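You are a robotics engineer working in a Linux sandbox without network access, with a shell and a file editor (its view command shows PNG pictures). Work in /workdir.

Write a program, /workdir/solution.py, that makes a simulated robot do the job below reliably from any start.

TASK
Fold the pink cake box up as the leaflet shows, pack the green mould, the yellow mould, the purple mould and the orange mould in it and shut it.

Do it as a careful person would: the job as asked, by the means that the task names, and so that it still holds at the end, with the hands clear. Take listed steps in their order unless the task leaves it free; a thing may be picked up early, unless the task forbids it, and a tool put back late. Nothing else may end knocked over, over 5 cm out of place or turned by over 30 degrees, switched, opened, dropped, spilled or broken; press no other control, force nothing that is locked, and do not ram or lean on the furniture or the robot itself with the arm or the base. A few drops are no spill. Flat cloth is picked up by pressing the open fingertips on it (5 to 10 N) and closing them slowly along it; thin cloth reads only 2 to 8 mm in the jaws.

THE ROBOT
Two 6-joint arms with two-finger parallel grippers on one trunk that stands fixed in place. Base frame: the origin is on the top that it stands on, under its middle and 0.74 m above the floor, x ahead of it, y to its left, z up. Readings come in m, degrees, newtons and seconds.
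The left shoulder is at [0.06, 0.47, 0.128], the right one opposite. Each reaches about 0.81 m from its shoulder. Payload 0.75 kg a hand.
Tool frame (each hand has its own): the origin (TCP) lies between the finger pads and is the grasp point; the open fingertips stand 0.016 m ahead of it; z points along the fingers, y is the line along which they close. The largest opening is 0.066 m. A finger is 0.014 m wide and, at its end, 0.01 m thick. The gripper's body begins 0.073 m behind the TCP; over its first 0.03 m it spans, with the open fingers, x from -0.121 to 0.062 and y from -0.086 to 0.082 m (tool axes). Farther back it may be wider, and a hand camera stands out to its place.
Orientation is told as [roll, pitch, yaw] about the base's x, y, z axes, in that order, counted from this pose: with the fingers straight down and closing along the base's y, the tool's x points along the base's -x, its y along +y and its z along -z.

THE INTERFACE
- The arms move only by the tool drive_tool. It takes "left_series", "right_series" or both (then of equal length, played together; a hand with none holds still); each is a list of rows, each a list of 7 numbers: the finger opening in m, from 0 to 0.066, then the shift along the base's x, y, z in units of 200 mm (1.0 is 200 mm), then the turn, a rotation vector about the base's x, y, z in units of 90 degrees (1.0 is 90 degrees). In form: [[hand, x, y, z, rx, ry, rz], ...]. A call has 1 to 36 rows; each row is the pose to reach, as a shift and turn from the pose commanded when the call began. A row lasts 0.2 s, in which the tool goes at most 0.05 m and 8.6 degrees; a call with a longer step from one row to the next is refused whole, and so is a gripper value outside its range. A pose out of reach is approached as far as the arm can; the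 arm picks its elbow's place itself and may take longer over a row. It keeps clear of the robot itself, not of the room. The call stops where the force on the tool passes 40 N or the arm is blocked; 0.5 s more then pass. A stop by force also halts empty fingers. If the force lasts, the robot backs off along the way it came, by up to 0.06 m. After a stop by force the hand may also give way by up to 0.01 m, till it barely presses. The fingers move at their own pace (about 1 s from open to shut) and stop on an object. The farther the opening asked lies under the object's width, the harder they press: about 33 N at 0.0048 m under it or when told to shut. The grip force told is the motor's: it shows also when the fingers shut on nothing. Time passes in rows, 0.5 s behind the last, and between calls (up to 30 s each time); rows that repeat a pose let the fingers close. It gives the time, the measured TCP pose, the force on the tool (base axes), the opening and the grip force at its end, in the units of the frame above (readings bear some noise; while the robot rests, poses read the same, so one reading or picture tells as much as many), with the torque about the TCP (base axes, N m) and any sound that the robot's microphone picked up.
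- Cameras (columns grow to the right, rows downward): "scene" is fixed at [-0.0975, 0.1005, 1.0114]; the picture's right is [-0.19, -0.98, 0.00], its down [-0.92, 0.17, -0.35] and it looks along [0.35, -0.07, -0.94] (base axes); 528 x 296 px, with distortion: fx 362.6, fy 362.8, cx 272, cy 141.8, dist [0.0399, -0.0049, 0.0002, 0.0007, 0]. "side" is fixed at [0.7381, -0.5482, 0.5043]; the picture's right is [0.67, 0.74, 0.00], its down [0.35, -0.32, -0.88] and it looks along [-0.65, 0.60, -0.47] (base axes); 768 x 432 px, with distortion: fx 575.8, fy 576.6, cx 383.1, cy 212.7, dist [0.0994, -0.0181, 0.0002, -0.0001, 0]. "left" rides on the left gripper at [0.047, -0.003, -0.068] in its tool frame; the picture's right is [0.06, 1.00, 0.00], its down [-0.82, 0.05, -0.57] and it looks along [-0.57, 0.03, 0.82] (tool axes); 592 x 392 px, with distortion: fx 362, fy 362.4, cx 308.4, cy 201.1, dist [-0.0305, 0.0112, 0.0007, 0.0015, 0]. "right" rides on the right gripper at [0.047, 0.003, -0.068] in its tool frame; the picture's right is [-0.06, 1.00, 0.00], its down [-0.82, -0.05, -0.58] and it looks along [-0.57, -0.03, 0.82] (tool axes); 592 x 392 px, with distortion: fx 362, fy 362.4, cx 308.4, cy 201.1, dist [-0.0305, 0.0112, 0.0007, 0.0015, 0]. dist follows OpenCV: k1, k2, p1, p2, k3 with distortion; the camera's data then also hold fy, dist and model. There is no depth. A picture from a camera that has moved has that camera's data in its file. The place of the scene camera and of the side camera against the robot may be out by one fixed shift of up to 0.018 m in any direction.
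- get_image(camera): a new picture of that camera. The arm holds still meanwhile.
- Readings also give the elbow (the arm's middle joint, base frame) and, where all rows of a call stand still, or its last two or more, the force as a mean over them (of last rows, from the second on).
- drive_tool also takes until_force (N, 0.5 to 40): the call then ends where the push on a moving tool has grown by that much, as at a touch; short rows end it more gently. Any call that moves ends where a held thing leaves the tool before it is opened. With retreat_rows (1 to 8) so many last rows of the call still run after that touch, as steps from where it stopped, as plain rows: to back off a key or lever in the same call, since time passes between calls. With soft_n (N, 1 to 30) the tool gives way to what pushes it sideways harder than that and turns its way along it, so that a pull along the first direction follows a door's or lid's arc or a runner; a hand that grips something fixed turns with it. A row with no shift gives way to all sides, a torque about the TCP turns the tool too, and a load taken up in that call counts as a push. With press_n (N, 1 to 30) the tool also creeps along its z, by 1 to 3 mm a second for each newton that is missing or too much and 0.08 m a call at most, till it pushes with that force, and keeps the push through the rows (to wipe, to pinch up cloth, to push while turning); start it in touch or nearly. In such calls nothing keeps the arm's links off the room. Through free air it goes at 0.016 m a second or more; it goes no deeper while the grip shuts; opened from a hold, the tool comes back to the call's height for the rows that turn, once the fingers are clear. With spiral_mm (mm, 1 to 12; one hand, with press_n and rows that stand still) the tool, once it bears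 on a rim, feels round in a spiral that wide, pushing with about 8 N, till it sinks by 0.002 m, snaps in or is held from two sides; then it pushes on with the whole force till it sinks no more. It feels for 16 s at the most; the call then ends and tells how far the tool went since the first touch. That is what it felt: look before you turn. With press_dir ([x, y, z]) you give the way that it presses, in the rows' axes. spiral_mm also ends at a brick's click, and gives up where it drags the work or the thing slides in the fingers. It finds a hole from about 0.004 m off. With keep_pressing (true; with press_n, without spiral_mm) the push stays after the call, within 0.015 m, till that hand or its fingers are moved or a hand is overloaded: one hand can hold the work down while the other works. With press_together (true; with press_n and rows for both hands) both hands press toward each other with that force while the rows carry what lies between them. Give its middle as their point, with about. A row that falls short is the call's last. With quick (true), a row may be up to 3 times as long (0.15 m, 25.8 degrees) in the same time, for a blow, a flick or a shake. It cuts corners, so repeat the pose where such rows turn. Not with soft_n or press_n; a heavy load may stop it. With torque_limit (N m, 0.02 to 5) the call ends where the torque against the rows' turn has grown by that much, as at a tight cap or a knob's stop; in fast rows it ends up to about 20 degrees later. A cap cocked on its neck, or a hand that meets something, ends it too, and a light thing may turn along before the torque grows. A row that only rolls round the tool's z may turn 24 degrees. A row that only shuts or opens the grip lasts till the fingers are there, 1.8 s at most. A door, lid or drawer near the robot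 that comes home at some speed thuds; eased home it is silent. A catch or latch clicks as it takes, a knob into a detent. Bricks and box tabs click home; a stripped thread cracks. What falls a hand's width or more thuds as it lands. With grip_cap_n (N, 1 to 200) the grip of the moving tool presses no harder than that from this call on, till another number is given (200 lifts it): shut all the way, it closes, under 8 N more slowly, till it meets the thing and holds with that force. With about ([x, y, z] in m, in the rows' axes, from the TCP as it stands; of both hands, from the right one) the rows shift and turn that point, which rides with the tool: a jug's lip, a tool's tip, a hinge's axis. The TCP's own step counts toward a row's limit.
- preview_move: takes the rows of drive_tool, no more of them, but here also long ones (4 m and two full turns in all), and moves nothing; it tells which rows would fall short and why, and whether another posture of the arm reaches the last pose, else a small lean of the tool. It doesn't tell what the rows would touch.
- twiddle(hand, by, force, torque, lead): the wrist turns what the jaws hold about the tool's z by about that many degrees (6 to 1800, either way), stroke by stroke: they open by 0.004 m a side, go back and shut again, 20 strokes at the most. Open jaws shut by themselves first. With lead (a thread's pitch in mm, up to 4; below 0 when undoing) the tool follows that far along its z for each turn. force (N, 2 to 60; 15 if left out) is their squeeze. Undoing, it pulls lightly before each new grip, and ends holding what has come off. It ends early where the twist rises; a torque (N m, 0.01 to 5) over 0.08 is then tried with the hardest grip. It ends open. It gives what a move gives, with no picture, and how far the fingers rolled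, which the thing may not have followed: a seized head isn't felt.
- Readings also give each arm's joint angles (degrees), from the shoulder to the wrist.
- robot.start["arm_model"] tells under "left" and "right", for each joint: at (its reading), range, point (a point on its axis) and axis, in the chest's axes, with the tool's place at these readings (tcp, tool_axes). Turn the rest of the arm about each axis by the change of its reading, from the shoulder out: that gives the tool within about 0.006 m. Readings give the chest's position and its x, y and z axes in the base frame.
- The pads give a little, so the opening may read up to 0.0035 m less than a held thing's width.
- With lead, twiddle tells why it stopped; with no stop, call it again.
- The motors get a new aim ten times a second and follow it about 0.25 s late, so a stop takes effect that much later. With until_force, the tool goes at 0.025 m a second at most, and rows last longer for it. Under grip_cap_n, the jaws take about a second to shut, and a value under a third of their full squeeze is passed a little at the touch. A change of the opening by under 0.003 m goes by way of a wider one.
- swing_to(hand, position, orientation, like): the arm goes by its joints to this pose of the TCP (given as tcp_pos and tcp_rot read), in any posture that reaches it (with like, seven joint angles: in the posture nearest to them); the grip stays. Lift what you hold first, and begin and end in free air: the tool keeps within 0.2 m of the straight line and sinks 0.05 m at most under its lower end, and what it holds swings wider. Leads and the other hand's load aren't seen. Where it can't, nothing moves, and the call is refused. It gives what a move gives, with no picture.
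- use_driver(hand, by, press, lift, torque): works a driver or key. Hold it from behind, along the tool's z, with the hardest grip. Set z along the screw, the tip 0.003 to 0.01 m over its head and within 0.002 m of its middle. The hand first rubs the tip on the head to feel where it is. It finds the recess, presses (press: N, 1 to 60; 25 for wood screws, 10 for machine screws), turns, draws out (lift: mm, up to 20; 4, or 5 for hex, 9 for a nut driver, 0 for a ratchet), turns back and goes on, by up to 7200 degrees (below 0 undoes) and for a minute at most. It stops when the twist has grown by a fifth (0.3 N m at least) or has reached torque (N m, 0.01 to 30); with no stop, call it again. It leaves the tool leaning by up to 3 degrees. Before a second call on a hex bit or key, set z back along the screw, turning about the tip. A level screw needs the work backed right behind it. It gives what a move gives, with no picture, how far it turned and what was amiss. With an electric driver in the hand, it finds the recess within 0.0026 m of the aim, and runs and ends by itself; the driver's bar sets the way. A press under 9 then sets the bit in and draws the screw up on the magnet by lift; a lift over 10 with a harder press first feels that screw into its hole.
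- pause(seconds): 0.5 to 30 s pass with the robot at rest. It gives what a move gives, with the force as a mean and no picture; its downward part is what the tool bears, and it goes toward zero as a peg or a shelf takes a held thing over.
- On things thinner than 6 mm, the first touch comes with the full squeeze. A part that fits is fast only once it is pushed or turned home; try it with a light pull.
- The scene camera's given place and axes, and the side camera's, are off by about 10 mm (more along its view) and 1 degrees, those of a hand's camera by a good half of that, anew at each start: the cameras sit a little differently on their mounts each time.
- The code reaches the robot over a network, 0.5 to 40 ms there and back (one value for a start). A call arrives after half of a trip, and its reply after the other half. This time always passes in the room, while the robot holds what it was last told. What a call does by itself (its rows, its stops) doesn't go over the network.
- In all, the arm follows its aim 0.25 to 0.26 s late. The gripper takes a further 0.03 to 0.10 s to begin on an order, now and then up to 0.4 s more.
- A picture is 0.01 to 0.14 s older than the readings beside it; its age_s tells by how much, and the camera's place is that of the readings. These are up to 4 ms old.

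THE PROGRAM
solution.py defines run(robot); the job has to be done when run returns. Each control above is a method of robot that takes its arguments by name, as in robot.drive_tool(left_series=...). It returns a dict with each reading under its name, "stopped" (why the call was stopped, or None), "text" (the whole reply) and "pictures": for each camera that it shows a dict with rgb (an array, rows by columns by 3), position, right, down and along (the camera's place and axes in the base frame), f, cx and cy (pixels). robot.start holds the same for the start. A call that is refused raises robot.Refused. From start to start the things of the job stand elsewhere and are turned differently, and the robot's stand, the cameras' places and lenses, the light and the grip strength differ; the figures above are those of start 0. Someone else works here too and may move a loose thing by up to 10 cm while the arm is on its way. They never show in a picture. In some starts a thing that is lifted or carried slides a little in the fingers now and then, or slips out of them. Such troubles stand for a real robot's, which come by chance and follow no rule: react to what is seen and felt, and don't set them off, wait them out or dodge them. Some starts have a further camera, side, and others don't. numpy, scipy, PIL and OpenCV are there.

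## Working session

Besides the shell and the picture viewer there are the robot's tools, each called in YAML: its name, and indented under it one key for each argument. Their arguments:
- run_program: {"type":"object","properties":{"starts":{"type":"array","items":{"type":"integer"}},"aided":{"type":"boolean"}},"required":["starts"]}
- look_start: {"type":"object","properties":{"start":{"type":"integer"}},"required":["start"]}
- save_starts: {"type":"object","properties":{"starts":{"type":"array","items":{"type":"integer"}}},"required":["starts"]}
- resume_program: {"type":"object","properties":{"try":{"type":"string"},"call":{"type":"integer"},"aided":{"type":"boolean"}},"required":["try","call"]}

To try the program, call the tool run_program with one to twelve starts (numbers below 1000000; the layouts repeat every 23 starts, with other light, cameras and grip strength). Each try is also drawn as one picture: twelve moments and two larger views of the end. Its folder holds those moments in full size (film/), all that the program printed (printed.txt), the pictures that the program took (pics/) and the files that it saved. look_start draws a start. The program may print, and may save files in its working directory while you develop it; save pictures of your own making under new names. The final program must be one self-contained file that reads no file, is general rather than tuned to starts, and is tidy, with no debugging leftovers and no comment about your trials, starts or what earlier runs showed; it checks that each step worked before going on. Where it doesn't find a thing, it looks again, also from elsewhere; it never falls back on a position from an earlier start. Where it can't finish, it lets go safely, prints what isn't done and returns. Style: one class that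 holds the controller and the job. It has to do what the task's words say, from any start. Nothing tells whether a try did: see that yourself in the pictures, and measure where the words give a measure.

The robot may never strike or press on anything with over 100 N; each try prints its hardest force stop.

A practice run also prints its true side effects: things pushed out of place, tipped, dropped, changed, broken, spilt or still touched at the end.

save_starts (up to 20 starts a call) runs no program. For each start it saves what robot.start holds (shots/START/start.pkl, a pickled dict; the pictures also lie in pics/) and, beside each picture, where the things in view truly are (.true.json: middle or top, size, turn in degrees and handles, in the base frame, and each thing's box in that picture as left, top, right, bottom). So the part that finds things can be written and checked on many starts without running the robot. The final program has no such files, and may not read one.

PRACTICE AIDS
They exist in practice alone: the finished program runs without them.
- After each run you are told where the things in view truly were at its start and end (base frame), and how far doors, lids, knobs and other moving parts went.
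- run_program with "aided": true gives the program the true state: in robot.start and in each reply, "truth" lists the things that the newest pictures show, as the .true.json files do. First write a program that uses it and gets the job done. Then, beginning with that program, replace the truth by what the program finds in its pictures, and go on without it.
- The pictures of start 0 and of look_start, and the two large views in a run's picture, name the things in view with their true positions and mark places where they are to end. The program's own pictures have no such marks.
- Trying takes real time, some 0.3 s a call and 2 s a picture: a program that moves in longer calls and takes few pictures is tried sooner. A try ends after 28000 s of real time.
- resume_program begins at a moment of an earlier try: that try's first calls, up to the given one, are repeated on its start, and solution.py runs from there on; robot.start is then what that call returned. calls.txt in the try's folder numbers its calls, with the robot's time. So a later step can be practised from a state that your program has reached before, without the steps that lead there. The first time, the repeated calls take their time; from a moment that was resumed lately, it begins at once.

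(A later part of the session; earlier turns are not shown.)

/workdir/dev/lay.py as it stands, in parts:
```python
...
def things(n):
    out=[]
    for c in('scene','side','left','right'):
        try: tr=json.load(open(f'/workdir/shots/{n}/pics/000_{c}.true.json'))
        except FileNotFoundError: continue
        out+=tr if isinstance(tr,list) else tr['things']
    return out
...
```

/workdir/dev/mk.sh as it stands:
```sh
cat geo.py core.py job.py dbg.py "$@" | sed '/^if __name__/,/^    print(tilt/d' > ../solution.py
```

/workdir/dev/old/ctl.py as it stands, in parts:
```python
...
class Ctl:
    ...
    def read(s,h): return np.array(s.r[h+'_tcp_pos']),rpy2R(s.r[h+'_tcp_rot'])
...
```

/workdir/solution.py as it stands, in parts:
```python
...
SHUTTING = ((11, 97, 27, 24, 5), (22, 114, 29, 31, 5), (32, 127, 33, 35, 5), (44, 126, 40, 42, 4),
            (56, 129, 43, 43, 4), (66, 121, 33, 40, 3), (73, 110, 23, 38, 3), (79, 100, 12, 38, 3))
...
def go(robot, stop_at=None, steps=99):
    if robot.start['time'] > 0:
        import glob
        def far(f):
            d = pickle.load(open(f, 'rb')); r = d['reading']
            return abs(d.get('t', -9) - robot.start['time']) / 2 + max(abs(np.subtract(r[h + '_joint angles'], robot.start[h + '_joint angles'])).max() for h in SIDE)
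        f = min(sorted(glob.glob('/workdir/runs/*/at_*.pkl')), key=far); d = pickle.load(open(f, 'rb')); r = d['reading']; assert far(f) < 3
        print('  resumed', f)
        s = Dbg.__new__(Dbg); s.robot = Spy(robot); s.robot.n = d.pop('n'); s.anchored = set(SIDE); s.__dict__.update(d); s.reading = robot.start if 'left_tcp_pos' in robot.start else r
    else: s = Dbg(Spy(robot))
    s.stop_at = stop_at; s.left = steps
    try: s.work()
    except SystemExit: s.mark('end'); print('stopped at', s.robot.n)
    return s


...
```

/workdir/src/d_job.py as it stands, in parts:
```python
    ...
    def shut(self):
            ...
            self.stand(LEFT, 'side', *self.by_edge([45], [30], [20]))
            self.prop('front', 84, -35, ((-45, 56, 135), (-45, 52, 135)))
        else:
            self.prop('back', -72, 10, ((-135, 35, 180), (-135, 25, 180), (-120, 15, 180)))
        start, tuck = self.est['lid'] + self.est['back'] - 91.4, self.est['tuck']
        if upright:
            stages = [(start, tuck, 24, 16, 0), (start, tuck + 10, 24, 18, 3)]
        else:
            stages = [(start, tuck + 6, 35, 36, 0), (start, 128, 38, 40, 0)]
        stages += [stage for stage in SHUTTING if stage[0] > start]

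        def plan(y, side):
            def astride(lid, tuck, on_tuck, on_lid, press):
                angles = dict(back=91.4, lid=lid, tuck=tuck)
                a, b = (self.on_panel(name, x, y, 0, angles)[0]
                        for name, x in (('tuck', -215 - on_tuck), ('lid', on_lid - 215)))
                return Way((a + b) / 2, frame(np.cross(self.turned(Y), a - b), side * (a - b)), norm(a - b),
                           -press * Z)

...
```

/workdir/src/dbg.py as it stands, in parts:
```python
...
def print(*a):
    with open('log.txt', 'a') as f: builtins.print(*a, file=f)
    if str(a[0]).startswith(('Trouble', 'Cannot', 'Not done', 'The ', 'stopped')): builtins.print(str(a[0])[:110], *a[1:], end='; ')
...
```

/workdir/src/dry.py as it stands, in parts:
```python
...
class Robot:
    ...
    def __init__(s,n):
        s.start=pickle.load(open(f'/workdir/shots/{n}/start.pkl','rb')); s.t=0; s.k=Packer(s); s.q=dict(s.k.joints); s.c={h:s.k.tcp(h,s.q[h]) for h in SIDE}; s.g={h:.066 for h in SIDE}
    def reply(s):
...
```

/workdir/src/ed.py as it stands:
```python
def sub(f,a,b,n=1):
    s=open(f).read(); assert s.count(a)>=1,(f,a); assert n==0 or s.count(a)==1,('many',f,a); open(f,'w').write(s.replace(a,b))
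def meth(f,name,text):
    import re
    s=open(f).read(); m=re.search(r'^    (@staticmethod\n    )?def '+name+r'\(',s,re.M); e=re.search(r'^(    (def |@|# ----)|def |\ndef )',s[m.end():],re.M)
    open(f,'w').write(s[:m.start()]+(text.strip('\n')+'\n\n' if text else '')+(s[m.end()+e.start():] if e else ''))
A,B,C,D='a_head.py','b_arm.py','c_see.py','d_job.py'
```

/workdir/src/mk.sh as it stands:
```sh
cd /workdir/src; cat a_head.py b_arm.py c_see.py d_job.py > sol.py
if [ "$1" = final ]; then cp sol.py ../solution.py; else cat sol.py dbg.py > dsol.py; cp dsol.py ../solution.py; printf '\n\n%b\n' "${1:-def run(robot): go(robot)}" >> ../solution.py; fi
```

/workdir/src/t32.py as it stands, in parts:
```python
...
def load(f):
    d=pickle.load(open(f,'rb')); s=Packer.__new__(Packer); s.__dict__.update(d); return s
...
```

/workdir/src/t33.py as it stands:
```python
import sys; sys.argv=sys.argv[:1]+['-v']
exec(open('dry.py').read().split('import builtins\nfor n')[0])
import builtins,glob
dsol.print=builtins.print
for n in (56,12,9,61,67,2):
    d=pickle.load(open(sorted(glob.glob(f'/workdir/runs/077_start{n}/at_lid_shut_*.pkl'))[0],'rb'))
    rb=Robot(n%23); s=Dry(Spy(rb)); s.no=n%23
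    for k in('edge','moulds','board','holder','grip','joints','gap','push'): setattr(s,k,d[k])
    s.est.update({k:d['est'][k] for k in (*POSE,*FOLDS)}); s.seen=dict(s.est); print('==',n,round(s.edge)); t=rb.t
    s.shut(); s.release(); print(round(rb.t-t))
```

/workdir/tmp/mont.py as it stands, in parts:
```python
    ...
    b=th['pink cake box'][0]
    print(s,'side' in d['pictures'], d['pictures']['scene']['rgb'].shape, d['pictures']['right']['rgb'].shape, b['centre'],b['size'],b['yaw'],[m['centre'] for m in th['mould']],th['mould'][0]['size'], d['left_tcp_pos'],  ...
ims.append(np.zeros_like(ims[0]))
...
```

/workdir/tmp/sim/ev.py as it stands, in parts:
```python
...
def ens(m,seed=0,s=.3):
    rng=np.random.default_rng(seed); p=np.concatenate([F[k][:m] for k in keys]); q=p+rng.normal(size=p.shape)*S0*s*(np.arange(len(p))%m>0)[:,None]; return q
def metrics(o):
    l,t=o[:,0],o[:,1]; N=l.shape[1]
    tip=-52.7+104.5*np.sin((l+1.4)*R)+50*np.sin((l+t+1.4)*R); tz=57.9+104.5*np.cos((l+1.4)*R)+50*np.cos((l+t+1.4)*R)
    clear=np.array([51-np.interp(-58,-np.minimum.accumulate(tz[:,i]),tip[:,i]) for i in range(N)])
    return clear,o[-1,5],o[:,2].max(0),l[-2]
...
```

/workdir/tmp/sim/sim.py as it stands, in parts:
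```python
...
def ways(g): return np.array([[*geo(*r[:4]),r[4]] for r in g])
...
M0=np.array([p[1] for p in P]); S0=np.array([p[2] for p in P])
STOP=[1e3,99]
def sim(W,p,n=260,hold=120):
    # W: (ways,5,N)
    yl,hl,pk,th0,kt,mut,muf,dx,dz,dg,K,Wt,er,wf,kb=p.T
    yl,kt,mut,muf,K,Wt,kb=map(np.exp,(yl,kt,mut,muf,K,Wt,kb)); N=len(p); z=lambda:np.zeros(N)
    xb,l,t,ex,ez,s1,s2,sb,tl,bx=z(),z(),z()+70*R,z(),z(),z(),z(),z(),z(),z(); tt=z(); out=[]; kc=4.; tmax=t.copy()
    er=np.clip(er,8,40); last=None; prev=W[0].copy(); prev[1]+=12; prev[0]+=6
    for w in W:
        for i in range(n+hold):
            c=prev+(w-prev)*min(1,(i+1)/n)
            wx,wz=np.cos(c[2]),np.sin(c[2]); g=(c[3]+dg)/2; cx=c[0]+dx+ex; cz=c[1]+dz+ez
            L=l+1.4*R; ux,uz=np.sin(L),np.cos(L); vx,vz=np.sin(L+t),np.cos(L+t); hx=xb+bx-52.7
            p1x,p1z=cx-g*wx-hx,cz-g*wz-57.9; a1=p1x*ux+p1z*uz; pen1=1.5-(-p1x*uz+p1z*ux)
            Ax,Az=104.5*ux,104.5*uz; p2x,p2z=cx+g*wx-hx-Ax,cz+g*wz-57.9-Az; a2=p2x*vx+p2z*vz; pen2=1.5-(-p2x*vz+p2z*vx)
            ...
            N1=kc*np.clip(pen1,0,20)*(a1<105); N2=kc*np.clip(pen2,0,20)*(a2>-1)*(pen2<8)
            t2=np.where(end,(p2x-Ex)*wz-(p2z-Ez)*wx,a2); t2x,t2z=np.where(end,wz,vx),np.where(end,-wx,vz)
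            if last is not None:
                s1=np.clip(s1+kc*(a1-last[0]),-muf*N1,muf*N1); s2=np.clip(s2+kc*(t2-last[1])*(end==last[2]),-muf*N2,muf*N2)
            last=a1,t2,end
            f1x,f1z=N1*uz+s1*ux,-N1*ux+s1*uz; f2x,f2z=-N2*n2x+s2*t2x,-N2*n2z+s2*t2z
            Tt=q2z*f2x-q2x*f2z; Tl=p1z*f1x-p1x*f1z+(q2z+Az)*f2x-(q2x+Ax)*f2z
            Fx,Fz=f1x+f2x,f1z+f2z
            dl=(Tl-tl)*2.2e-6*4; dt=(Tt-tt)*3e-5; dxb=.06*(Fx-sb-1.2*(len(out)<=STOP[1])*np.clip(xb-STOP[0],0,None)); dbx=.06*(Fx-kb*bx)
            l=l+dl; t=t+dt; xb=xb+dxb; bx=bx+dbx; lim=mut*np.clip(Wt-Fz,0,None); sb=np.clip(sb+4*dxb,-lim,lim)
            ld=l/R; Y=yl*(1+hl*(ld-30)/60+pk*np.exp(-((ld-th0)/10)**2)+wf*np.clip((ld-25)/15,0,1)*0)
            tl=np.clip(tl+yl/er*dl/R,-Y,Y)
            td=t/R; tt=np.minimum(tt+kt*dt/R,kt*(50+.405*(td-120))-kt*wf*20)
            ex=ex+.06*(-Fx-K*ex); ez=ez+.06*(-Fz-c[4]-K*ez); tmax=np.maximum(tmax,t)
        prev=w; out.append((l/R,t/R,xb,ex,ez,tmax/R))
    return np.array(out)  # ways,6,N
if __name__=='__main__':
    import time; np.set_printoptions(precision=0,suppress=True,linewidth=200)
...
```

```bash
cd /workdir/tmp/sim; export OMP_NUM_THREADS=1; sed -i 's/^STOP=\[1e3,99\]/STOP=[1e3,99]; INIT=[0,70,-1e3]/; s/z(),z(),z()+70\*R,/z(),z()+INIT[0]*R,z()+INIT[1]*R,/; s/\*np.clip(xb-STOP\[0\],0,None));/*np.clip(xb-STOP[0],0,None)+1.2*np.clip(INIT[2]-xb,0,None));/' sim.py; cat > ev3.py <<'E'
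from ev import *
import sim as S
T=[(56, 129, 43, 43, 4), (66, 121, 33, 40, 3), (73, 110, 23, 38, 3), (79, 100, 12, 38, 3)]
p=ens(8,s=.5); S.INIT[:]=53,58,-2
def tr(g,name=''):
    o=S.sim(ways(g)[...,None].repeat(len(p),2),p); m=np.median(o,2); print(name,' | '.join(f'{r[0]:.0f}/{r[1]:.0f} x{r[2]:.0f} e{r[3]:.0f},{r[4]:.0f}' for r in m))
    c,mx,x,l=metrics(o); q=lambda v:np.percentile(v,(2,10,50,90,98)); print('    clear',q(c),'tmax',q(mx),'out',(c<0).mean().round(2),'run',(l<55).mean().round(2), 'xmax',q(x))
if __name__=='__main__':
    tr([(53,64,35,36,0),(53,128,38,40,0)]+T,'now')
    for back in (10,20,30):
      for ot,ol in ((38,40),(44,44)):
        tr([(53,64,35,36,0),(53-back/2,96,ot,ol,0),(53-back,128,ot,ol,0),(44,126,40,42,4)]+T,f'back{back} {ot}')
E
python3 ev3.py
```

```text
now 54/61 x-0 e0,0 | 56/117 x-5 e2,1 | 61/122 x-4 e1,-2 | 66/117 x-2 e-0,-0 | 71/109 x-1 e-1,-0 | 77/99 x-1 e-1,1
    clear [ 7. 10. 14. 18. 20.] tmax [116. 118. 122. 127. 129.] out 0.0 run 0.0 xmax [-1. -1. -0.  0.  1.]
back10 38 54/61 x-0 e0,0 | 53/82 x-4 e1,0 | 48/118 x-5 e2,0 | 52/120 x-4 e2,-2 | 60/123 x-4 e1,-2 | 66/118 x-2 e-1,-1 | 71/110 x-1 e-1,-0 | 77/100 x-1 e-1,1
    clear [ 9. 12. 15. 19. 21.] tmax [116. 119. 123. 128. 130.] out 0.0 run 0.0 xmax [-1. -1. -0.  1.  2.]
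back10 44 54/61 x-0 e0,0 | 55/83 x-3 e1,0 | 50/121 x-4 e2,0 | 50/120 x-4 e1,-3 | 60/123 x-4 e1,-2 | 65/118 x-2 e-1,-1 | 71/111 x-1 e-1,-0 | 77/101 x-1 e-1,1
    clear [10. 12. 15. 20. 21.] tmax [116. 119. 123. 128. 130.] out 0.0 run 0.0 xmax [-1. -1. -0.  1.  2.]
back20 38 54/61 x-0 e0,0 | 54/74 x-3 e1,1 | 45/115 x-6 e3,1 | 55/120 x-5 e2,-2 | 60/122 x-4 e1,-2 | 66/118 x-2 e-0,-1 | 71/110 x-1 e-1,-0 | 77/100 x-1 e-1,1
    clear [-30.   5.  15.  19.  21.] tmax [ 72. 116. 122. 128. 130.] out 0.05 run 0.0 xmax [-1. -1. -0.  1.  3.]
back20 44 54/61 x-0 e0,0 | 54/77 x-3 e1,0 | 45/120 x-5 e3,1 | 53/121 x-4 e2,-2 | 60/123 x-4 e1,-2 | 66/118 x-2 e-1,-1 | 71/110 x-1 e-1,0 | 77/100 x-1 e-1,1
    clear [ 6. 11. 15. 20. 21.] tmax [115. 119. 123. 128. 131.] out 0.01 run 0.0 xmax [-1. -1. -0.  1.  2.]
back30 38 54/61 x-0 e0,0 | 54/64 x-2 e1,0 | 53/62 x-2 e0,0 | 53/60 x-2 e0,-3 | 59/59 x-2 e-0,-2 | 65/58 x1 e-1,-1 | 71/58 x3 e-1,-0 | 77/58 x3 e-1,0
    clear [-34. -34. -34.  19.  21.] tmax [ 59.  61.  65. 128. 131.] out 0.71 run 0.0 xmax [-1. -1.  3.  4.  5.]
back30 44 54/61 x-0 e0,0 | 54/67 x-3 e1,0 | 46/103 x-8 e5,3 | 57/116 x-5 e2,-2 | 61/121 x-4 e1,-2 | 66/116 x-2 e-0,-1 | 71/107 x-1 e-1,-0 | 77/95 x-1 e-1,0
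    clear [-34. -34.  10.  20.  21.] tmax [ 65.  68. 122. 129. 132.] out 0.33 run 0.0 xmax [-1. -1. -0.  4.  4.]
```

```bash
cd /workdir/tmp/sim; export OMP_NUM_THREADS=1; cat > ev4.py <<'E'
from ev import *
import sim as S
T=[(56, 129, 43, 43, 4), (66, 121, 33, 40, 3), (73, 110, 23, 38, 3), (79, 100, 12, 38, 3)]
p0=ens(6,s=.5); S.INIT[:]=53,58,-2
def soft(f):
    p=p0.copy(); p[:,0]+=np.log(f); p[:,12]=36; return p
def tr(g,name='',fs=(1,.5,.25),verbose=False):
    W=ways(g); W=np.concatenate([W[:1]]+[np.linspace(a,b,5)[1:] for a,b in zip(W,W[1:])])
    p=np.concatenate([soft(f) for f in fs]); o=S.sim(W[...,None].repeat(len(p),2),p,n=80,hold=25); n=len(p0); s=''
    for i,f in enumerate(fs):
        oo=o[...,i*n:(i+1)*n]; m=np.median(oo,2)
        if verbose: print('   ',f,' '.join(f'{r[0]:.0f}/{r[1]:.0f}' for r in m))
        c,mx,x,l=metrics(oo); q=lambda v:np.percentile(v,(10,50,90)); s+=f' | clear{q(c)} tmax{np.percentile(mx,90):.0f} out{(c<2).mean():.2f}'
    print(name,s)
if __name__=='__main__':
    tr([(53,64,35,36,0),(53,128,38,40,0)]+T,'now',verbose=True)
    for ot,ol in ((38,40),(44,30),(44,44),(36,26),(30,30)):
      for a,b in ((48,43),(46,36),(44,44)):
        tr([(53,64,min(ot,42),min(ol,33),0),(a,96,ot,ol,0),(b,126,ot,ol,0),(44,126,40,42,4)]+T,f'{a},{b} {ot},{ol}')
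E
time python3 ev4.py
```

```text
    1 54/60 55/69 56/82 56/98 56/113 58/118 60/120 61/122 62/122 63/121 64/120 65/118 67/117 68/115 69/113 71/111 73/109 74/106 75/104 77/101 78/98
    0.5 54/60 56/69 56/82 56/97 57/113 59/118 60/120 62/122 64/123 64/121 65/119 66/117 67/116 69/114 70/112 72/109 73/107 75/104 76/101 78/98 79/95
    0.25 54/60 56/69 56/81 56/97 57/113 59/118 61/121 63/122 64/123 65/121 66/119 67/117 68/115 69/113 71/111 72/108 74/105 75/102 77/99 78/96 80/92
now  | clear[ 9. 14. 18.] tmax127 out0.04 | clear[ 6. 13. 18.] tmax128 out0.05 | clear[ 4. 12. 18.] tmax128 out0.09
48,43 38,40  | clear[12. 15. 20.] tmax127 out0.00 | clear[11. 15. 20.] tmax128 out0.02 | clear[ 9. 15. 20.] tmax128 out0.02
46,36 38,40  | clear[ 9. 15. 19.] tmax127 out0.02 | clear[ 6. 15. 19.] tmax127 out0.07 | clear[ 1. 15. 20.] tmax127 out0.11
44,44 38,40  | clear[ 8. 15. 20.] tmax127 out0.03 | clear[ 5. 14. 20.] tmax128 out0.08 | clear[ 2. 14. 20.] tmax128 out0.11
48,43 44,30  | clear[12. 15. 19.] tmax127 out0.00 | clear[12. 15. 19.] tmax127 out0.00 | clear[11. 15. 19.] tmax127 out0.02
46,36 44,30  | clear[11. 15. 19.] tmax127 out0.00 | clear[11. 15. 19.] tmax127 out0.01 | clear[ 9. 15. 19.] tmax127 out0.03
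44,44 44,30  | clear[11. 15. 19.] tmax127 out0.01 | clear[ 9. 15. 19.] tmax127 out0.03 | clear[ 7. 15. 19.] tmax127 out0.05
48,43 44,44  | clear[12. 15. 18.] tmax127 out0.00 | clear[12. 15. 18.] tmax127 out0.00 | clear[11. 15. 18.] tmax127 out0.02
46,36 44,44  | clear[12. 15. 18.] tmax127 out0.00 | clear[11. 15. 18.] tmax127 out0.02 | clear[ 9. 15. 18.] tmax127 out0.03
44,44 44,44  | clear[11. 15. 18.] tmax127 out0.01 | clear[10. 15. 18.] tmax127 out0.03 | clear[ 7. 15. 18.] tmax127 out0.05
48,43 36,26  | clear[12. 15. 20.] tmax128 out0.00 | clear[10. 15. 20.] tmax128 out0.02 | clear[ 8. 15. 20.] tmax128 out0.05
46,36 36,26  | clear[ 7. 15. 20.] tmax128 out0.05 | clear[ 2. 15. 20.] tmax128 out0.11 | clear[-7. 14. 20.] tmax128 out0.18
44,44 36,26  | clear[ 6. 15. 20.] tmax128 out0.05 | clear[ 3. 14. 20.] tmax128 out0.10 | clear[-2. 13. 20.] tmax128 out0.16
48,43 30,30  | clear[ 7. 15. 21.] tmax130 out0.06 | clear[ 2. 15. 21.] tmax130 out0.11 | clear[-5. 13. 21.] tmax130 out0.17
46,36 30,30  | clear[-14.  13.  21.] tmax130 out0.21 | clear[-34.  11.  21.] tmax130 out0.30 | clear[-34.   9.  21.] tmax130 out0.37
44,44 30,30  | clear[-5.  9. 21.] tmax130 out0.23 | clear[-13.   6.  21.] tmax130 out0.33 | clear[-22.   4.  21.] tmax131 out0.44
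real	0m22.349s
user	0m22.296s
sys	0m0.044s
```

```bash
cd /workdir/src; export OMP_NUM_THREADS=1; tail -4 ../runs/077_start0/solution.py; python3 - <<'E'
from ed import *
sub(D,"""            stages = [(start, tuck + 6, 35, 36, 0), (start, 128, 38, 40, 0)]
        stages += [stage for stage in SHUTTING if stage[0] > start]
""","""            stages = [(start, tuck + 6, 41, 33, 0), (start - 5, 96, 43, 33, 0), (start - 10, 126, 43, 36, 0)]
        stages += [stage for stage in SHUTTING if stage[0] > stages[-1][0] + 2]
""")
import pickle
for n in (0,2,12,9,17,21,16,6):
    s=pickle.load(open(f'/workdir/shots/{n}/start.pkl','rb')); print(n,s['left_tcp_pos'],s['right_tcp_pos'])
E
awk 'length>108' d_job.py; grep -h "truly, at the start" /dev/null; python3 - <<'E'
import sys; sys.path.insert(0,'/workdir/dev'); import lay
for n in range(23): print(n,[ (x['centre'][:2],x['yaw']) for x in lay.things(n) if x['name']=='pink cake box'],end='; ')
E
```

```text
    return s


def run(robot): globals().update(VERBOSE=True, TRACESHUT=True, SPOIL=min(norm(np.subtract(robot.start['left_tcp_pos'], [[0.3114, 0.4348, 0.2771], [0.3173, 0.3894, 0.2933]]))) < .001); go(robot)
0 [0.3114, 0.4348, 0.2771] [0.2868, 0.0145, 0.2023]
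2 [0.2954, 0.3743, 0.2956] [0.2875, 0.0132, 0.2056]
12 [0.3173, 0.3894, 0.2933] [0.3967, -0.4694, 0.2879]
9 [0.378, 0.4311, 0.2987] [0.3946, -0.4704, 0.2019]
17 [0.286, 0.3067, 0.3308] [0.2871, 0.008, 0.2026]
21 [0.3632, 0.4519, 0.2401] [0.3942, -0.4697, 0.2019]
16 [0.335, 0.3982, 0.3137] [0.2875, 0.011, 0.2045]
6 [0.3001, 0.3321, 0.2611] [0.3946, -0.4701, 0.2021]
            stages = [(start, tuck + 6, 41, 33, 0), (start - 5, 96, 43, 33, 0), (start - 10, 126, 43, 36, 0)]
0 [([0.222, -0.044], 75.0), ([0.222, -0.044], 75.0), ([0.222, -0.044], 75.0), ([0.222, -0.044], 75.0)]; 1 [([0.217, -0.036], 126.0), ([0.217, -0.036], 126.0), ([0.217, -0.036], 126.0), ([0.217, -0.036], 126.0)]; 2 [([0.183, -0.108], 117.0), ([0.183, -0.108], 117.0), ([0.183, -0.108], 117.0), ([0.183, -0.108], 117.0)]; 3 [([0.189, -0.058], 99.0), ([0.189, -0.058], 99.0), ([0.189, -0.058], 99.0), ([0.189, -0.058], 99.0)]; 4 [([0.21, -0.105], 67.0), ([0.21, -0.105], 67.0), ([0.21, -0.105], 67.0), ([0.21, -0.105], 67.0)]; 5 [([0.211, -0.067], 57.0), ([0.211, -0.067], 57.0), ([0.211, -0.067], 57.0), ([0.211, -0.067], 57.0)]; 6 [([0.188, -0.077], 118.0), ([0.188, -0.077], 118.0), ([0.188, -0.077], 118.0), ([0.188, -0.077], 118.0)]; 7 [([0.22, -0.085], 117.0), ([0.22, -0.085], 117.0), ([0.22, -0.085], 117.0), ([0.22, -0.085], 117.0)]; 8 [([0.189, -0.118], 89.0), ([0.189, -0.118], 89.0), ([0.189, -0.118], 89.0), ([0.189, -0.118], 89.0)]; 9 [([0.29, 0.056], 105.0), ([0.29, 0.056], 105.0), ([0.29, 0.056], 105.0), ([0.29, 0.056], 105.0)]; 10 [([0.185, -0.127], 64.0), ([0.185, -0.127], 64.0), ([0.185, -0.127], 64.0), ([0.185, -0.127], 64.0)]; 11 [([0.222, -0.118], 89.0), ([0.222, -0.118], 89.0), ([0.222, -0.118], 89.0), ([0.222, -0.118], 89.0)]; 12 [([0.156, -0.022], 106.0), ([0.156, -0.022], 106.0), ([0.156, -0.022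], 106.0), ([0.156, -0.022], 106.0)]; 13 [([0.189, -0.049], 67.0), ([0.189, -0.049], 67.0), ([0.189, -0.049], 67.0), ([0.189, -0.049], 67.0)]; 14 [([0.159, -0.149], 53.0), ([0.159, -0.149], 53.0), ([0.159, -0.149], 53.0), ([0.159, -0.149], 53.0)]; 15 [([0.245, -0.081], 79.0), ([0.245, -0.081], 79.0), ([0.245, -0.081], 79.0), ([0.245, -0.081], 79.0)]; 16 [([0.166, -0.018], 71.0), ([0.166, -0.018], 71.0), ([0.166, -0.018], 71.0), ([0.166, -0.018], 71.0)]; 17 [([0.242, -0.057], 114.0), ([0.242, -0.057], 114.0), ([0.242, -0.057], 114.0), ([0.242, -0.057], 114.0)]; 18 [([0.268, 0.026], 77.0), ([0.268, 0.026], 77.0), ([0.268, 0.026], 77.0), ([0.268, 0.026], 77.0)]; 19 [([0.249, -0.083], 126.0), ([0.249, -0.083], 126.0), ([0.249, -0.083], 126.0), ([0.249, -0.083], 126.0)]; 20 [([0.209, -0.101], 81.0), ([0.209, -0.101], 81.0), ([0.209, -0.101], 81.0), ([0.209, -0.101], 81.0)]; 21 [([0.194, -0.116], 99.0), ([0.194, -0.116], 99.0), ([0.194, -0.116], 99.0), ([0.194, -0.116], 99.0)]; 22 [([0.195, -0.073], 118.0), ([0.195, -0.073], 118.0), ([0.195, -0.073], 118.0), ([0.195, -0.073], 118.0)]; 
```

```bash
cd /workdir/src; export OMP_NUM_THREADS=1; python3 - <<'E'
from ed import *
sub(D,"""            stages = [(start, tuck + 6, 41, 33, 0), (start - 5, 96, 43, 33, 0), (start - 10, 126, 43, 36, 0)]
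        stages += [stage for stage in SHUTTING if stage[0] > stages[-1][0] + 2]
""","""            lifted = min(start, 43)
            stages = [(start, tuck + 6, 41, 33, 0), ((start + lifted) / 2, 96, 43, 33, 0),
                      (lifted, 126, 43, 36, 0)]
        stages += [stage for stage in SHUTTING if stage[0] > stages[-1][0]]
""")
import pickle,glob
for n in (50,53,56,61):
    d=pickle.load(open(f'/workdir/runs/077_start{n}/at_blank_found_0.pkl','rb')); s=pickle.load(open(f'/workdir/shots/{n%23}/start.pkl','rb')); print(d['reading']['left_tcp_pos'],s['left_tcp_pos'])
E
ls ../shots | tr '\n' ' '
```

```text
[0.3727, 0.3558, 0.2685] [0.3846, 0.4565, 0.2767]
[0.3302, 0.4354, 0.3125] [0.2859, 0.3058, 0.3173]
[0.3159, 0.4425, 0.2753] [0.2916, 0.3663, 0.2715]
[0.2884, 0.4099, 0.2861] [0.3726, 0.4452, 0.2806]
0 1 10 11 12 13 14 15 16 17 18 19 2 20 21 22 3 4 5 6 7 8 9 
```

```bash
cd /workdir/src; export OMP_NUM_THREADS=1; sh mk.sh "def run(robot): globals().update(VERBOSE=True, TRACESHUT=True, SPOIL=any(t['name'] == 'pink cake box' and round(t['yaw']) in (75, 106, 71) for t in robot.start['truth'])); go(robot)"; python3 - <<'E'
s=open('t33.py').read()
s=s.replace("for n in (56,12,9,61,67,2):","for n,lid in ((56,53),(12,53),(9,60),(61,30),(67,72),(2,12)):").replace("s.seen=dict(s.est);","s.est.update(lid=lid,tuck=58); s.seen=dict(s.est);")
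open('t34.py','w').write(s)
E
python3 t34.py; tail -12 log.txt | tr '\n' ' '
```

```text
    tight prop right (-120, 15, 180) margin 17@1 room 12@0
    tight prop right (-135, 25, 180) margin 34@1 room 11@1
== 56 356 50 == 12 263 52 == 9 412 50 == 61 356 51 == 67 364 46 == 2 360 59 
```

run_program:
  starts: [230,242,246,56,59,232,234,237,239,245,247,251]
  aided: true

```text
start 230: the program ran to its end; ended at 1088 s after 480 calls; force stops 0; side effects: none; picture: runs/079_start230/film.png
truly, at the start (base frame, m): pink cake box middle [0.222, -0.044, 0.002], turned 75.0 degrees; mould middle [0.104, 0.311, 0.02], turned -109.0 degrees; pink cake box inside top [0.218, -0.043, 0.003], turned 75.0 degrees; mould middle [0.077, 0.231, 0.02], turned -102.0 degrees; mould middle [0.184, 0.284, 0.02], turned -95.0 degrees; mould middle [0.157, 0.204, 0.02], turned -88.0 degrees; pink cake box front wall middle [0.301, -0.065, 0.002], turned to -0.0 degrees (shut 90.0, open 0.0); pink cake box right front ear middle [0.333, 0.059, 0.002], turned to -0.0 degrees (shut 90.0, open 0.0); pink cake box right outer wall middle [0.258, 0.088, 0.002], turned to -0.0 degrees (shut 90.0, open 0.0); pink cake box right wall top middle [0.266, 0.118, 0.002], turned to 0.0 degrees (shut 90.0, open 0.0); pink cake box right inner wall middle [0.274, 0.148, 0.002], turned to 0.0 degrees (shut 90.0, open 0.0); pink cake box right back ear middle [0.178, 0.101, 0.002], turned to 0.0 degrees (shut 90.0, open 0.0); pink cake box back wall middle [0.143, -0.023, 0.002], turned to -0.0 degrees (shut 90.0, open 0.0); pink cake box left front ear middle [0.267, -0.189, 0.002], turned to -0.0 degrees (shut 90.0, open 0.0); pink cake box left outer wall middle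 [0.187, -0.176, 0.002], turned to -0.0 degrees (shut 90.0, open 0.0); pink cake box right lid wing middle [0.095, 0.111, 0.002], turned to 0.0 degrees (shut 90.0, open 0.0)
truly, at the end (base frame, m): pink cake box middle [0.266, 0.023, 0.002], turned 84.0 degrees; pink cake box right wall top middle [0.277, 0.128, 0.058], turned to 84.5 degrees (shut 90.0, open 0.0); small white board middle [0.131, 0.257, 0.005], turned -109.0 degrees; pink cake box right outer wall middle [0.278, 0.131, 0.03], turned to 89.5 degrees (shut 90.0, open 0.0); pink cake box right front ear middle [0.308, 0.124, 0.029], turned to 89.5 degrees (shut 90.0, open 0.0); pink cake box right inner wall middle [0.277, 0.124, 0.031], turned to 94.7 degrees (shut 90.0, open 0.0); pink cake box right lid wing middle [0.276, 0.119, 0.035], turned to 90.9 degrees (shut 90.0, open 0.0); pink cake box left wall top middle [0.255, -0.081, 0.058], turned to 85.8 degrees (shut 90.0, open 0.0); pink cake box left outer wall middle [0.255, -0.085, 0.03], turned to 89.5 degrees (shut 90.0, open 0.0); pink cake box left inner wall middle [0.255, -0.078, 0.031], turned to 93.4 degrees (shut 90.0, open 0.0); pink cake box lid middle [0.266, 0.023, 0.055], turned to 91.1 degrees (shut 90.0, open 0.0); pink cake box front wall middle [0.321, 0.017, 0.029], turned to 88.3 degrees (shut 90.0, open 0.0); pink cake box tuck flap middle [0.317, 0.018, 0.028], turned to 88.4 degrees (shut 90.0, open 0.0); pink cake box back wall middle [0.213, 0.029, 0.03], turned to 91.4 degrees (shut 90.0, open 0.0)
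truly, parts that move: pink cake box front wall turns from 90 (shut) to 0 (open) degrees: -0 at the start, -0 to 147.4 on the way, 88.3 at the end; pink cake box right front ear turns from 90 (shut) to 0 (open) degrees: -0 at the start, -26.4 to 155.7 on the way, 89.5 at the end; pink cake box right outer wall turns from 90 (shut) to 0 (open) degrees: -0 at the start, -0 to 90.6 on the way, 89.5 at the end; pink cake box right wall top turns from 90 (shut) to 0 (open) degrees: 0 at the start, 0 to 98 on the way, 84.5 at the end; pink cake box right inner wall turns from 90 (shut) to 0 (open) degrees: 0 at the start, 0 to 112.7 on the way, 94.7 at the end; pink cake box right back ear turns from 90 (shut) to 0 (open) degrees: 0 at the start, -55.3 to 144.7 on the way, 89.5 at the end; pink cake box back wall turns from 90 (shut) to 0 (open) degrees: -0 at the start, -0.2 to 155.4 on the way, 91.4 at the end; pink cake box left front ear turns from 90 (shut) to 0 (open) degrees: -0 at the start, -26.4 to 158.5 on the way, 89.5 at the end
The box is packed and shut.;

start 242: the program ran to its end; ended at 1099 s after 491 calls; force stops 0; side effects: none; picture: runs/079_start242/film.png
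truly, at the start (base frame, m): pink cake box middle [0.156, -0.022, 0.002], turned 106.0 degrees; mould middle [0.108, 0.334, 0.021], turned 173.0 degrees; pink cake box inside top [0.152, -0.023, 0.003], turned 106.0 degrees; mould middle [0.024, 0.344, 0.021], turned -180.0 degrees; mould middle [0.098, 0.251, 0.021], turned -173.0 degrees; mould middle [0.014, 0.261, 0.021], turned -166.0 degrees; pink cake box right front ear middle [0.199, 0.123, 0.002], turned to -0.0 degrees (shut 90.0, open 0.0); small white board middle [0.061, 0.298, 0.006], turned 173.0 degrees; pink cake box left inner wall middle [0.209, -0.214, 0.002], turned to -0.0 degrees (shut 90.0, open 0.0); pink cake box right inner wall middle [0.102, 0.169, 0.002], turned to -0.0 degrees (shut 90.0, open 0.0); pink cake box right wall top middle [0.111, 0.14, 0.002], turned to -0.0 degrees (shut 90.0, open 0.0); pink cake box right outer wall middle [0.119, 0.109, 0.002], turned to 0.0 degrees (shut 90.0, open 0.0); pink cake box left wall top middle [0.201, -0.184, 0.002], turned to -0.0 degrees (shut 90.0, open 0.0); pink cake box left front ear middle [0.268, -0.124, 0.002], turned to 0.0 degrees (shut 90.0, open 0.0); pink cake box left outer wall middle [0.192, -0.154, 0.002], turned to -0.0 degrees (shut 90.0, open 0.0); pink cake box front wall middle [0.234, 0.0, 0.002], turned to 0.0 degrees (shut 90.0, open 0.0)
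truly, at the end (base frame, m): pink cake box middle [0.186, 0.046, 0.002], turned 86.0 degrees; pink cake box right wall top middle [0.193, 0.151, 0.058], turned to 84.4 degrees (shut 90.0, open 0.0); pink cake box right front ear middle [0.225, 0.149, 0.029], turned to 89.5 degrees (shut 90.0, open 0.0); pink cake box right outer wall middle [0.194, 0.154, 0.03], turned to 89.5 degrees (shut 90.0, open 0.0); pink cake box right inner wall middle [0.193, 0.147, 0.031], turned to 94.9 degrees (shut 90.0, open 0.0); pink cake box right lid wing middle [0.192, 0.142, 0.035], turned to 91.9 degrees (shut 90.0, open 0.0); small white board middle [0.06, 0.297, 0.005], turned 173.0 degrees; pink cake box left wall top middle [0.178, -0.059, 0.058], turned to 86.1 degrees (shut 90.0, open 0.0); pink cake box front wall middle [0.24, 0.042, 0.029], turned to 88.2 degrees (shut 90.0, open 0.0); pink cake box left outer wall middle [0.178, -0.062, 0.03], turned to 89.5 degrees (shut 90.0, open 0.0); pink cake box tuck flap middle [0.237, 0.042, 0.028], turned to 88.4 degrees (shut 90.0, open 0.0); pink cake box lid middle [0.186, 0.046, 0.055], turned to 91.1 degrees (shut 90.0, open 0.0); pink cake box left inner wall middle [0.178, -0.055, 0.031], turned to 93.2 degrees (shut 90.0, open 0.0); pink cake box back wall middle [0.133, 0.05, 0.03], turned to 91.4 degrees (shut 90.0, open 0.0)
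truly, parts that move: pink cake box right front ear turns from 90 (shut) to 0 (open) degrees: -0 at the start, -26.1 to 158.1 on the way, 89.5 at the end; pink cake box left inner wall turns from 90 (shut) to 0 (open) degrees: -0 at the start, -0 to 111.1 on the way, 93.2 at the end; pink cake box right inner wall turns from 90 (shut) to 0 (open) degrees: -0 at the start, -0 to 111.7 on the way, 94.9 at the end; pink cake box right wall top turns from 90 (shut) to 0 (open) degrees: -0 at the start, -0 to 98.3 on the way, 84.4 at the end; pink cake box right outer wall turns from 90 (shut) to 0 (open) degrees: 0 at the start, 0 to 90.6 on the way, 89.5 at the end; pink cake box left wall top turns from 90 (shut) to 0 (open) degrees: -0 at the start, -0 to 98.2 on the way, 86.1 at the end; pink cake box left front ear turns from 90 (shut) to 0 (open) degrees: 0 at the start, -26.1 to 167.5 on the way, 89.5 at the end; pink cake box left outer wall turns from 90 (shut) to 0 (open) degrees: -0 at the start, -0.1 to 90.8 on the way, 89.5 at the end
Trouble with getting the purple mould packed: the purple mould is no longer where it was; The box is packed and shut.;

start 246: the program ran to its end; ended at 1288 s after 567 calls; force stops 0; side effects: none; picture: runs/079_start246/film.png
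truly, at the start (base frame, m): pink cake box middle [0.166, -0.018, 0.002], turned 71.0 degrees; mould middle [0.0, 0.26, 0.02], turned -27.0 degrees; pink cake box inside top [0.163, -0.016, 0.003], turned 71.0 degrees; mould middle [0.074, 0.221, 0.02], turned -20.0 degrees; mould middle [0.039, 0.334, 0.02], turned -13.0 degrees; mould middle [0.113, 0.296, 0.02], turned -6.0 degrees; pink cake box front wall middle [0.244, -0.044, 0.002], turned to -0.0 degrees (shut 90.0, open 0.0); pink cake box right front ear middle [0.285, 0.077, 0.002], turned to -0.0 degrees (shut 90.0, open 0.0); pink cake box right outer wall middle [0.211, 0.111, 0.002], turned to -0.0 degrees (shut 90.0, open 0.0); pink cake box right wall top middle [0.221, 0.141, 0.002], turned to 0.0 degrees (shut 90.0, open 0.0); pink cake box right inner wall middle [0.231, 0.17, 0.002], turned to 0.0 degrees (shut 90.0, open 0.0); pink cake box right back ear middle [0.132, 0.13, 0.002], turned to 0.0 degrees (shut 90.0, open 0.0); pink cake box left front ear middle [0.201, -0.165, 0.002], turned to -0.0 degrees (shut 90.0, open 0.0); pink cake box back wall middle [0.089, 0.009, 0.002], turned to -0.0 degrees (shut 90.0, open 0.0); pink cake box left outer wall middle [0.122, -0.147, 0.002], turned to -0.0 degrees (shut 90.0, open 0.0); pink cake box left wall top middle [0.112, -0.176, 0.002], turned to 0.0 degrees (shut 90.0, open 0.0)
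truly, at the end (base frame, m): pink cake box middle [0.342, -0.046, 0.002], turned 111.0 degrees; mould middle [0.341, -0.123, 0.013], turned 72.0 degrees; mould middle [0.332, -0.073, 0.013], turned -8.0 degrees; mould middle [0.319, -0.024, 0.013], turned 97.0 degrees; mould middle [0.3, 0.018, 0.013], turned 50.0 degrees; pink cake box left wall top middle [0.38, -0.144, 0.058], turned to 87.0 degrees (shut 90.0, open 0.0); pink cake box left lid wing middle [0.379, -0.135, 0.072], turned to 91.7 degrees (shut 90.0, open 0.0); pink cake box left outer wall middle [0.381, -0.147, 0.03], turned to 89.5 degrees (shut 90.0, open 0.0); pink cake box left inner wall middle [0.378, -0.141, 0.03], turned to 92.2 degrees (shut 90.0, open 0.0); small white board middle [0.056, 0.278, 0.005], turned -27.0 degrees; pink cake box lid middle [0.333, -0.05, 0.088], turned to 53.3 degrees (shut 90.0, open 0.0); pink cake box right wall top middle [0.304, 0.052, 0.058], turned to 84.5 degrees (shut 90.0, open 0.0); pink cake box right lid wing middle [0.309, 0.046, 0.072], turned to 88.9 degrees (shut 90.0, open 0.0); pink cake box right front ear middle [0.335, 0.064, 0.031], turned to 89.4 degrees (shut 90.0, open 0.0); pink cake box back wall middle [0.292, -0.065, 0.03], turned to 91.4 degrees (shut 90.0, open 0.0); pink cake box right outer wall middle [0.303, 0.055, 0.03], turned to 89.5 degrees (shut 90.0, open 0.0)
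truly, parts that move: pink cake box front wall turns from 90 (shut) to 0 (open) degrees: -0 at the start, -0 to 147.1 on the way, 83.6 at the end; pink cake box right front ear turns from 90 (shut) to 0 (open) degrees: -0 at the start, -25.7 to 155.4 on the way, 89.4 at the end; pink cake box right outer wall turns from 90 (shut) to 0 (open) degrees: -0 at the start, -0 to 90.6 on the way, 89.5 at the end; pink cake box right wall top turns from 90 (shut) to 0 (open) degrees: 0 at the start, 0 to 97.9 on the way, 84.5 at the end; pink cake box right inner wall turns from 90 (shut) to 0 (open) degrees: 0 at the start, 0 to 110.5 on the way, 94.7 at the end; pink cake box right back ear turns from 90 (shut) to 0 (open) degrees: 0 at the start, -50.5 to 142.4 on the way, 89.5 at the end; pink cake box left front ear turns from 90 (shut) to 0 (open) degrees: -0 at the start, -25.7 to 153.7 on the way, 89.4 at the end; pink cake box back wall turns from 90 (shut) to 0 (open) degrees: -0 at the start, -0.3 to 154 on the way, 91.4 at the end
Not done: the lid shut.;

start 56: the program ran to its end; ended at 1064 s after 444 calls; force stops 0; side effects: none; picture: runs/079_start56/film.png
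truly, at the start (base frame, m): pink cake box middle [0.185, -0.127, 0.002], turned 64.0 degrees; mould middle [0.166, 0.24, 0.02], turned 72.0 degrees; pink cake box inside top [0.181, -0.126, 0.003], turned 64.0 degrees; mould middle [0.192, 0.32, 0.02], turned 79.0 degrees; mould middle [0.086, 0.266, 0.02], turned 86.0 degrees; mould middle [0.112, 0.346, 0.02], turned 93.0 degrees; pink cake box right wall top middle [0.258, 0.024, 0.002], turned to 0.0 degrees (shut 90.0, open 0.0); pink cake box right outer wall middle [0.244, -0.004, 0.002], turned to -0.0 degrees (shut 90.0, open 0.0); pink cake box right inner wall middle [0.271, 0.052, 0.002], turned to 0.0 degrees (shut 90.0, open 0.0); pink cake box right front ear middle [0.313, -0.046, 0.002], turned to -0.0 degrees (shut 90.0, open 0.0); pink cake box right back ear middle [0.168, 0.024, 0.002], turned to 0.0 degrees (shut 90.0, open 0.0); pink cake box front wall middle [0.259, -0.163, 0.002], turned to -0.0 degrees (shut 90.0, open 0.0); pink cake box back wall middle [0.111, -0.092, 0.002], turned to -0.0 degrees (shut 90.0, open 0.0); pink cake box right lid wing middle [0.089, 0.049, 0.002], turned to 0.0 degrees (shut 90.0, open 0.0); pink cake box lid middle [0.038, -0.057, 0.002], turned to -0.0 degrees (shut 90.0, open 0.0); small white board middle [0.139, 0.293, 0.005], turned 72.0 degrees
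truly, at the end (base frame, m): pink cake box middle [0.264, 0.02, 0.002], turned 89.0 degrees; small white board middle [0.139, 0.293, 0.005], turned 72.0 degrees; pink cake box right wall top middle [0.266, 0.126, 0.058], turned to 83.4 degrees (shut 90.0, open 0.0); pink cake box right front ear middle [0.297, 0.125, 0.029], turned to 89.5 degrees (shut 90.0, open 0.0); pink cake box right outer wall middle [0.266, 0.129, 0.03], turned to 89.5 degrees (shut 90.0, open 0.0); pink cake box right inner wall middle [0.266, 0.122, 0.031], turned to 95.8 degrees (shut 90.0, open 0.0); pink cake box right lid wing middle [0.266, 0.116, 0.035], turned to 94.4 degrees (shut 90.0, open 0.0); pink cake box left wall top middle [0.262, -0.085, 0.058], turned to 84.5 degrees (shut 90.0, open 0.0); pink cake box left outer wall middle [0.261, -0.088, 0.03], turned to 89.5 degrees (shut 90.0, open 0.0); pink cake box left inner wall middle [0.262, -0.081, 0.031], turned to 94.8 degrees (shut 90.0, open 0.0); pink cake box lid middle [0.264, 0.02, 0.055], turned to 91.1 degrees (shut 90.0, open 0.0); pink cake box front wall middle [0.319, 0.019, 0.029], turned to 88.4 degrees (shut 90.0, open 0.0); pink cake box tuck flap middle [0.315, 0.019, 0.028], turned to 88.4 degrees (shut 90.0, open 0.0); pink cake box back wall middle [0.211, 0.022, 0.03], turned to 91.4 degrees (shut 90.0, open 0.0)
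truly, parts that move: pink cake box right wall top turns from 90 (shut) to 0 (open) degrees: 0 at the start, 0 to 98.8 on the way, 83.4 at the end; pink cake box right outer wall turns from 90 (shut) to 0 (open) degrees: -0 at the start, -0 to 90.6 on the way, 89.5 at the end; pink cake box right inner wall turns from 90 (shut) to 0 (open) degrees: 0 at the start, 0 to 111.3 on the way, 95.8 at the end; pink cake box right front ear turns from 90 (shut) to 0 (open) degrees: -0 at the start, -27.3 to 158.3 on the way, 89.5 at the end; pink cake box right back ear turns from 90 (shut) to 0 (open) degrees: 0 at the start, -59.7 to 142.6 on the way, 89.5 at the end; pink cake box front wall turns from 90 (shut) to 0 (open) degrees: -0 at the start, -0 to 147.7 on the way, 88.4 at the end; pink cake box back wall turns from 90 (shut) to 0 (open) degrees: -0 at the start, -0.3 to 156.7 on the way, 91.4 at the end; pink cake box right lid wing turns from 90 (shut) to 0 (open) degrees: 0 at the start, 0 to 159.9 on the way, 94.4 at the end
The box is packed and shut.;

start 59: the program ran to its end; ended at 1091 s after 450 calls; force stops 0; side effects: none; picture: runs/079_start59/film.png
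truly, at the start (base frame, m): pink cake box middle [0.189, -0.049, 0.002], turned 67.0 degrees; mould middle [0.214, 0.351, 0.02], turned -142.0 degrees; pink cake box inside top [0.185, -0.047, 0.003], turned 67.0 degrees; mould middle [0.148, 0.299, 0.02], turned -135.0 degrees; mould middle [0.266, 0.285, 0.02], turned -128.0 degrees; mould middle [0.2, 0.233, 0.02], turned -121.0 degrees; small white board middle [0.207, 0.292, 0.005], turned -142.0 degrees; pink cake box left front ear middle [0.212, -0.199, 0.002], turned to -0.0 degrees (shut 90.0, open 0.0); pink cake box left inner wall middle [0.11, -0.231, 0.002], turned to 0.0 degrees (shut 90.0, open 0.0); pink cake box left wall top middle [0.122, -0.203, 0.002], turned to 0.0 degrees (shut 90.0, open 0.0); pink cake box right inner wall middle [0.268, 0.133, 0.002], turned to 0.0 degrees (shut 90.0, open 0.0); pink cake box left outer wall middle [0.134, -0.174, 0.002], turned to -0.0 degrees (shut 90.0, open 0.0)
truly, at the end (base frame, m): pink cake box middle [0.267, 0.026, 0.002], turned 89.0 degrees; small white board middle [0.207, 0.292, 0.005], turned -142.0 degrees; pink cake box right wall top middle [0.268, 0.131, 0.058], turned to 85.8 degrees (shut 90.0, open 0.0); pink cake box right front ear middle [0.299, 0.131, 0.029], turned to 89.5 degrees (shut 90.0, open 0.0); pink cake box right outer wall middle [0.268, 0.134, 0.03], turned to 89.5 degrees (shut 90.0, open 0.0); pink cake box right inner wall middle [0.268, 0.127, 0.031], turned to 93.4 degrees (shut 90.0, open 0.0); pink cake box right lid wing middle [0.267, 0.122, 0.035], turned to 91.9 degrees (shut 90.0, open 0.0); pink cake box left wall top middle [0.265, -0.079, 0.058], turned to 82.6 degrees (shut 90.0, open 0.0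); pink cake box left outer wall middle [0.265, -0.083, 0.03], turned to 89.5 degrees (shut 90.0, open 0.0); pink cake box left inner wall middle [0.265, -0.076, 0.031], turned to 96.6 degrees (shut 90.0, open 0.0); pink cake box lid middle [0.266, 0.026, 0.055], turned to 91.1 degrees (shut 90.0, open 0.0); pink cake box front wall middle [0.321, 0.025, 0.029], turned to 88.5 degrees (shut 90.0, open 0.0); pink cake box tuck flap middle [0.318, 0.025, 0.028], turned to 88.4 degrees (shut 90.0, open 0.0); pink cake box back wall middle [0.213, 0.026, 0.03], turned to 91.4 degrees (shut 90.0, open 0.0)
truly, parts that move: pink cake box left front ear turns from 90 (shut) to 0 (open) degrees: -0 at the start, -25.6 to 155.4 on the way, 89.5 at the end; pink cake box left inner wall turns from 90 (shut) to 0 (open) degrees: 0 at the start, 0 to 110.7 on the way, 96.6 at the end; pink cake box left wall top turns from 90 (shut) to 0 (open) degrees: 0 at the start, 0 to 98.4 on the way, 82.6 at the end; pink cake box right inner wall turns from 90 (shut) to 0 (open) degrees: 0 at the start, 0 to 110.4 on the way, 93.4 at the end; pink cake box left outer wall turns from 90 (shut) to 0 (open) degrees: -0 at the start, -0 to 90.5 on the way, 89.5 at the end; pink cake box front wall turns from 90 (shut) to 0 (open) degrees: -0 at the start, -0 to 147.1 on the way, 88.5 at the end; pink cake box left back ear turns from 90 (shut) to 0 (open) degrees: 0 at the start, -39.8 to 148.9 on the way, 89.5 at the end; pink cake box right wall top turns from 90 (shut) to 0 (open) degrees: 0 at the start, 0 to 98.1 on the way, 85.8 at the end
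Trouble with getting the green mould packed: the green mould is no longer where it was; The box is packed and shut.;

start 232: the program ran to its end; ended at 1110 s after 459 calls; force stops 0; side effects: none; picture: runs/079_start232/film.png
truly, at the start (base frame, m): pink cake box middle [0.183, -0.108, 0.002], turned 117.0 degrees; mould middle [0.136, 0.221, 0.02], turned 3.0 degrees; pink cake box inside top [0.179, -0.11, 0.003], turned 117.0 degrees; mould middle [0.22, 0.225, 0.02], turned 10.0 degrees; mould middle [0.132, 0.305, 0.02], turned 17.0 degrees; mould middle [0.215, 0.309, 0.02], turned 24.0 degrees; pink cake box left inner wall middle [0.274, -0.285, 0.002], turned to 0.0 degrees (shut 90.0, open 0.0); pink cake box left wall top middle [0.26, -0.257, 0.002], turned to 0.0 degrees (shut 90.0, open 0.0); pink cake box left outer wall middle [0.246, -0.229, 0.002], turned to -0.0 degrees (shut 90.0, open 0.0); small white board middle [0.176, 0.265, 0.005], turned 3.0 degrees; pink cake box left front ear middle [0.314, -0.185, 0.002], turned to -0.0 degrees (shut 90.0, open 0.0); pink cake box left back ear middle [0.17, -0.259, 0.002], turned to 0.0 degrees (shut 90.0, open 0.0); pink cake box left lid wing middle [0.092, -0.287, 0.002], turned to 0.0 degrees (shut 90.0, open 0.0)
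truly, at the end (base frame, m): pink cake box middle [0.259, 0.019, 0.002], turned 90.0 degrees; small white board middle [0.176, 0.265, 0.005], turned 3.0 degrees; pink cake box right wall top middle [0.26, 0.124, 0.058], turned to 86.6 degrees (shut 90.0, open 0.0); pink cake box right front ear middle [0.29, 0.124, 0.029], turned to 89.5 degrees (shut 90.0, open 0.0); pink cake box right outer wall middle [0.26, 0.127, 0.03], turned to 89.5 degrees (shut 90.0, open 0.0); pink cake box right inner wall middle [0.26, 0.12, 0.03], turned to 92.7 degrees (shut 90.0, open 0.0); pink cake box right lid wing middle [0.259, 0.114, 0.035], turned to 95.0 degrees (shut 90.0, open 0.0); pink cake box left wall top middle [0.259, -0.087, 0.058], turned to 85.0 degrees (shut 90.0, open 0.0); pink cake box left outer wall middle [0.259, -0.09, 0.03], turned to 89.5 degrees (shut 90.0, open 0.0); pink cake box left inner wall middle [0.259, -0.083, 0.031], turned to 94.2 degrees (shut 90.0, open 0.0); pink cake box lid middle [0.259, 0.019, 0.055], turned to 91.1 degrees (shut 90.0, open 0.0); pink cake box front wall middle [0.314, 0.018, 0.029], turned to 88.9 degrees (shut 90.0, open 0.0); pink cake box tuck flap middle [0.311, 0.018, 0.028], turned to 88.4 degrees (shut 90.0, open 0.0); pink cake box back wall middle [0.206, 0.019, 0.03], turned to 91.4 degrees (shut 90.0, open 0.0)
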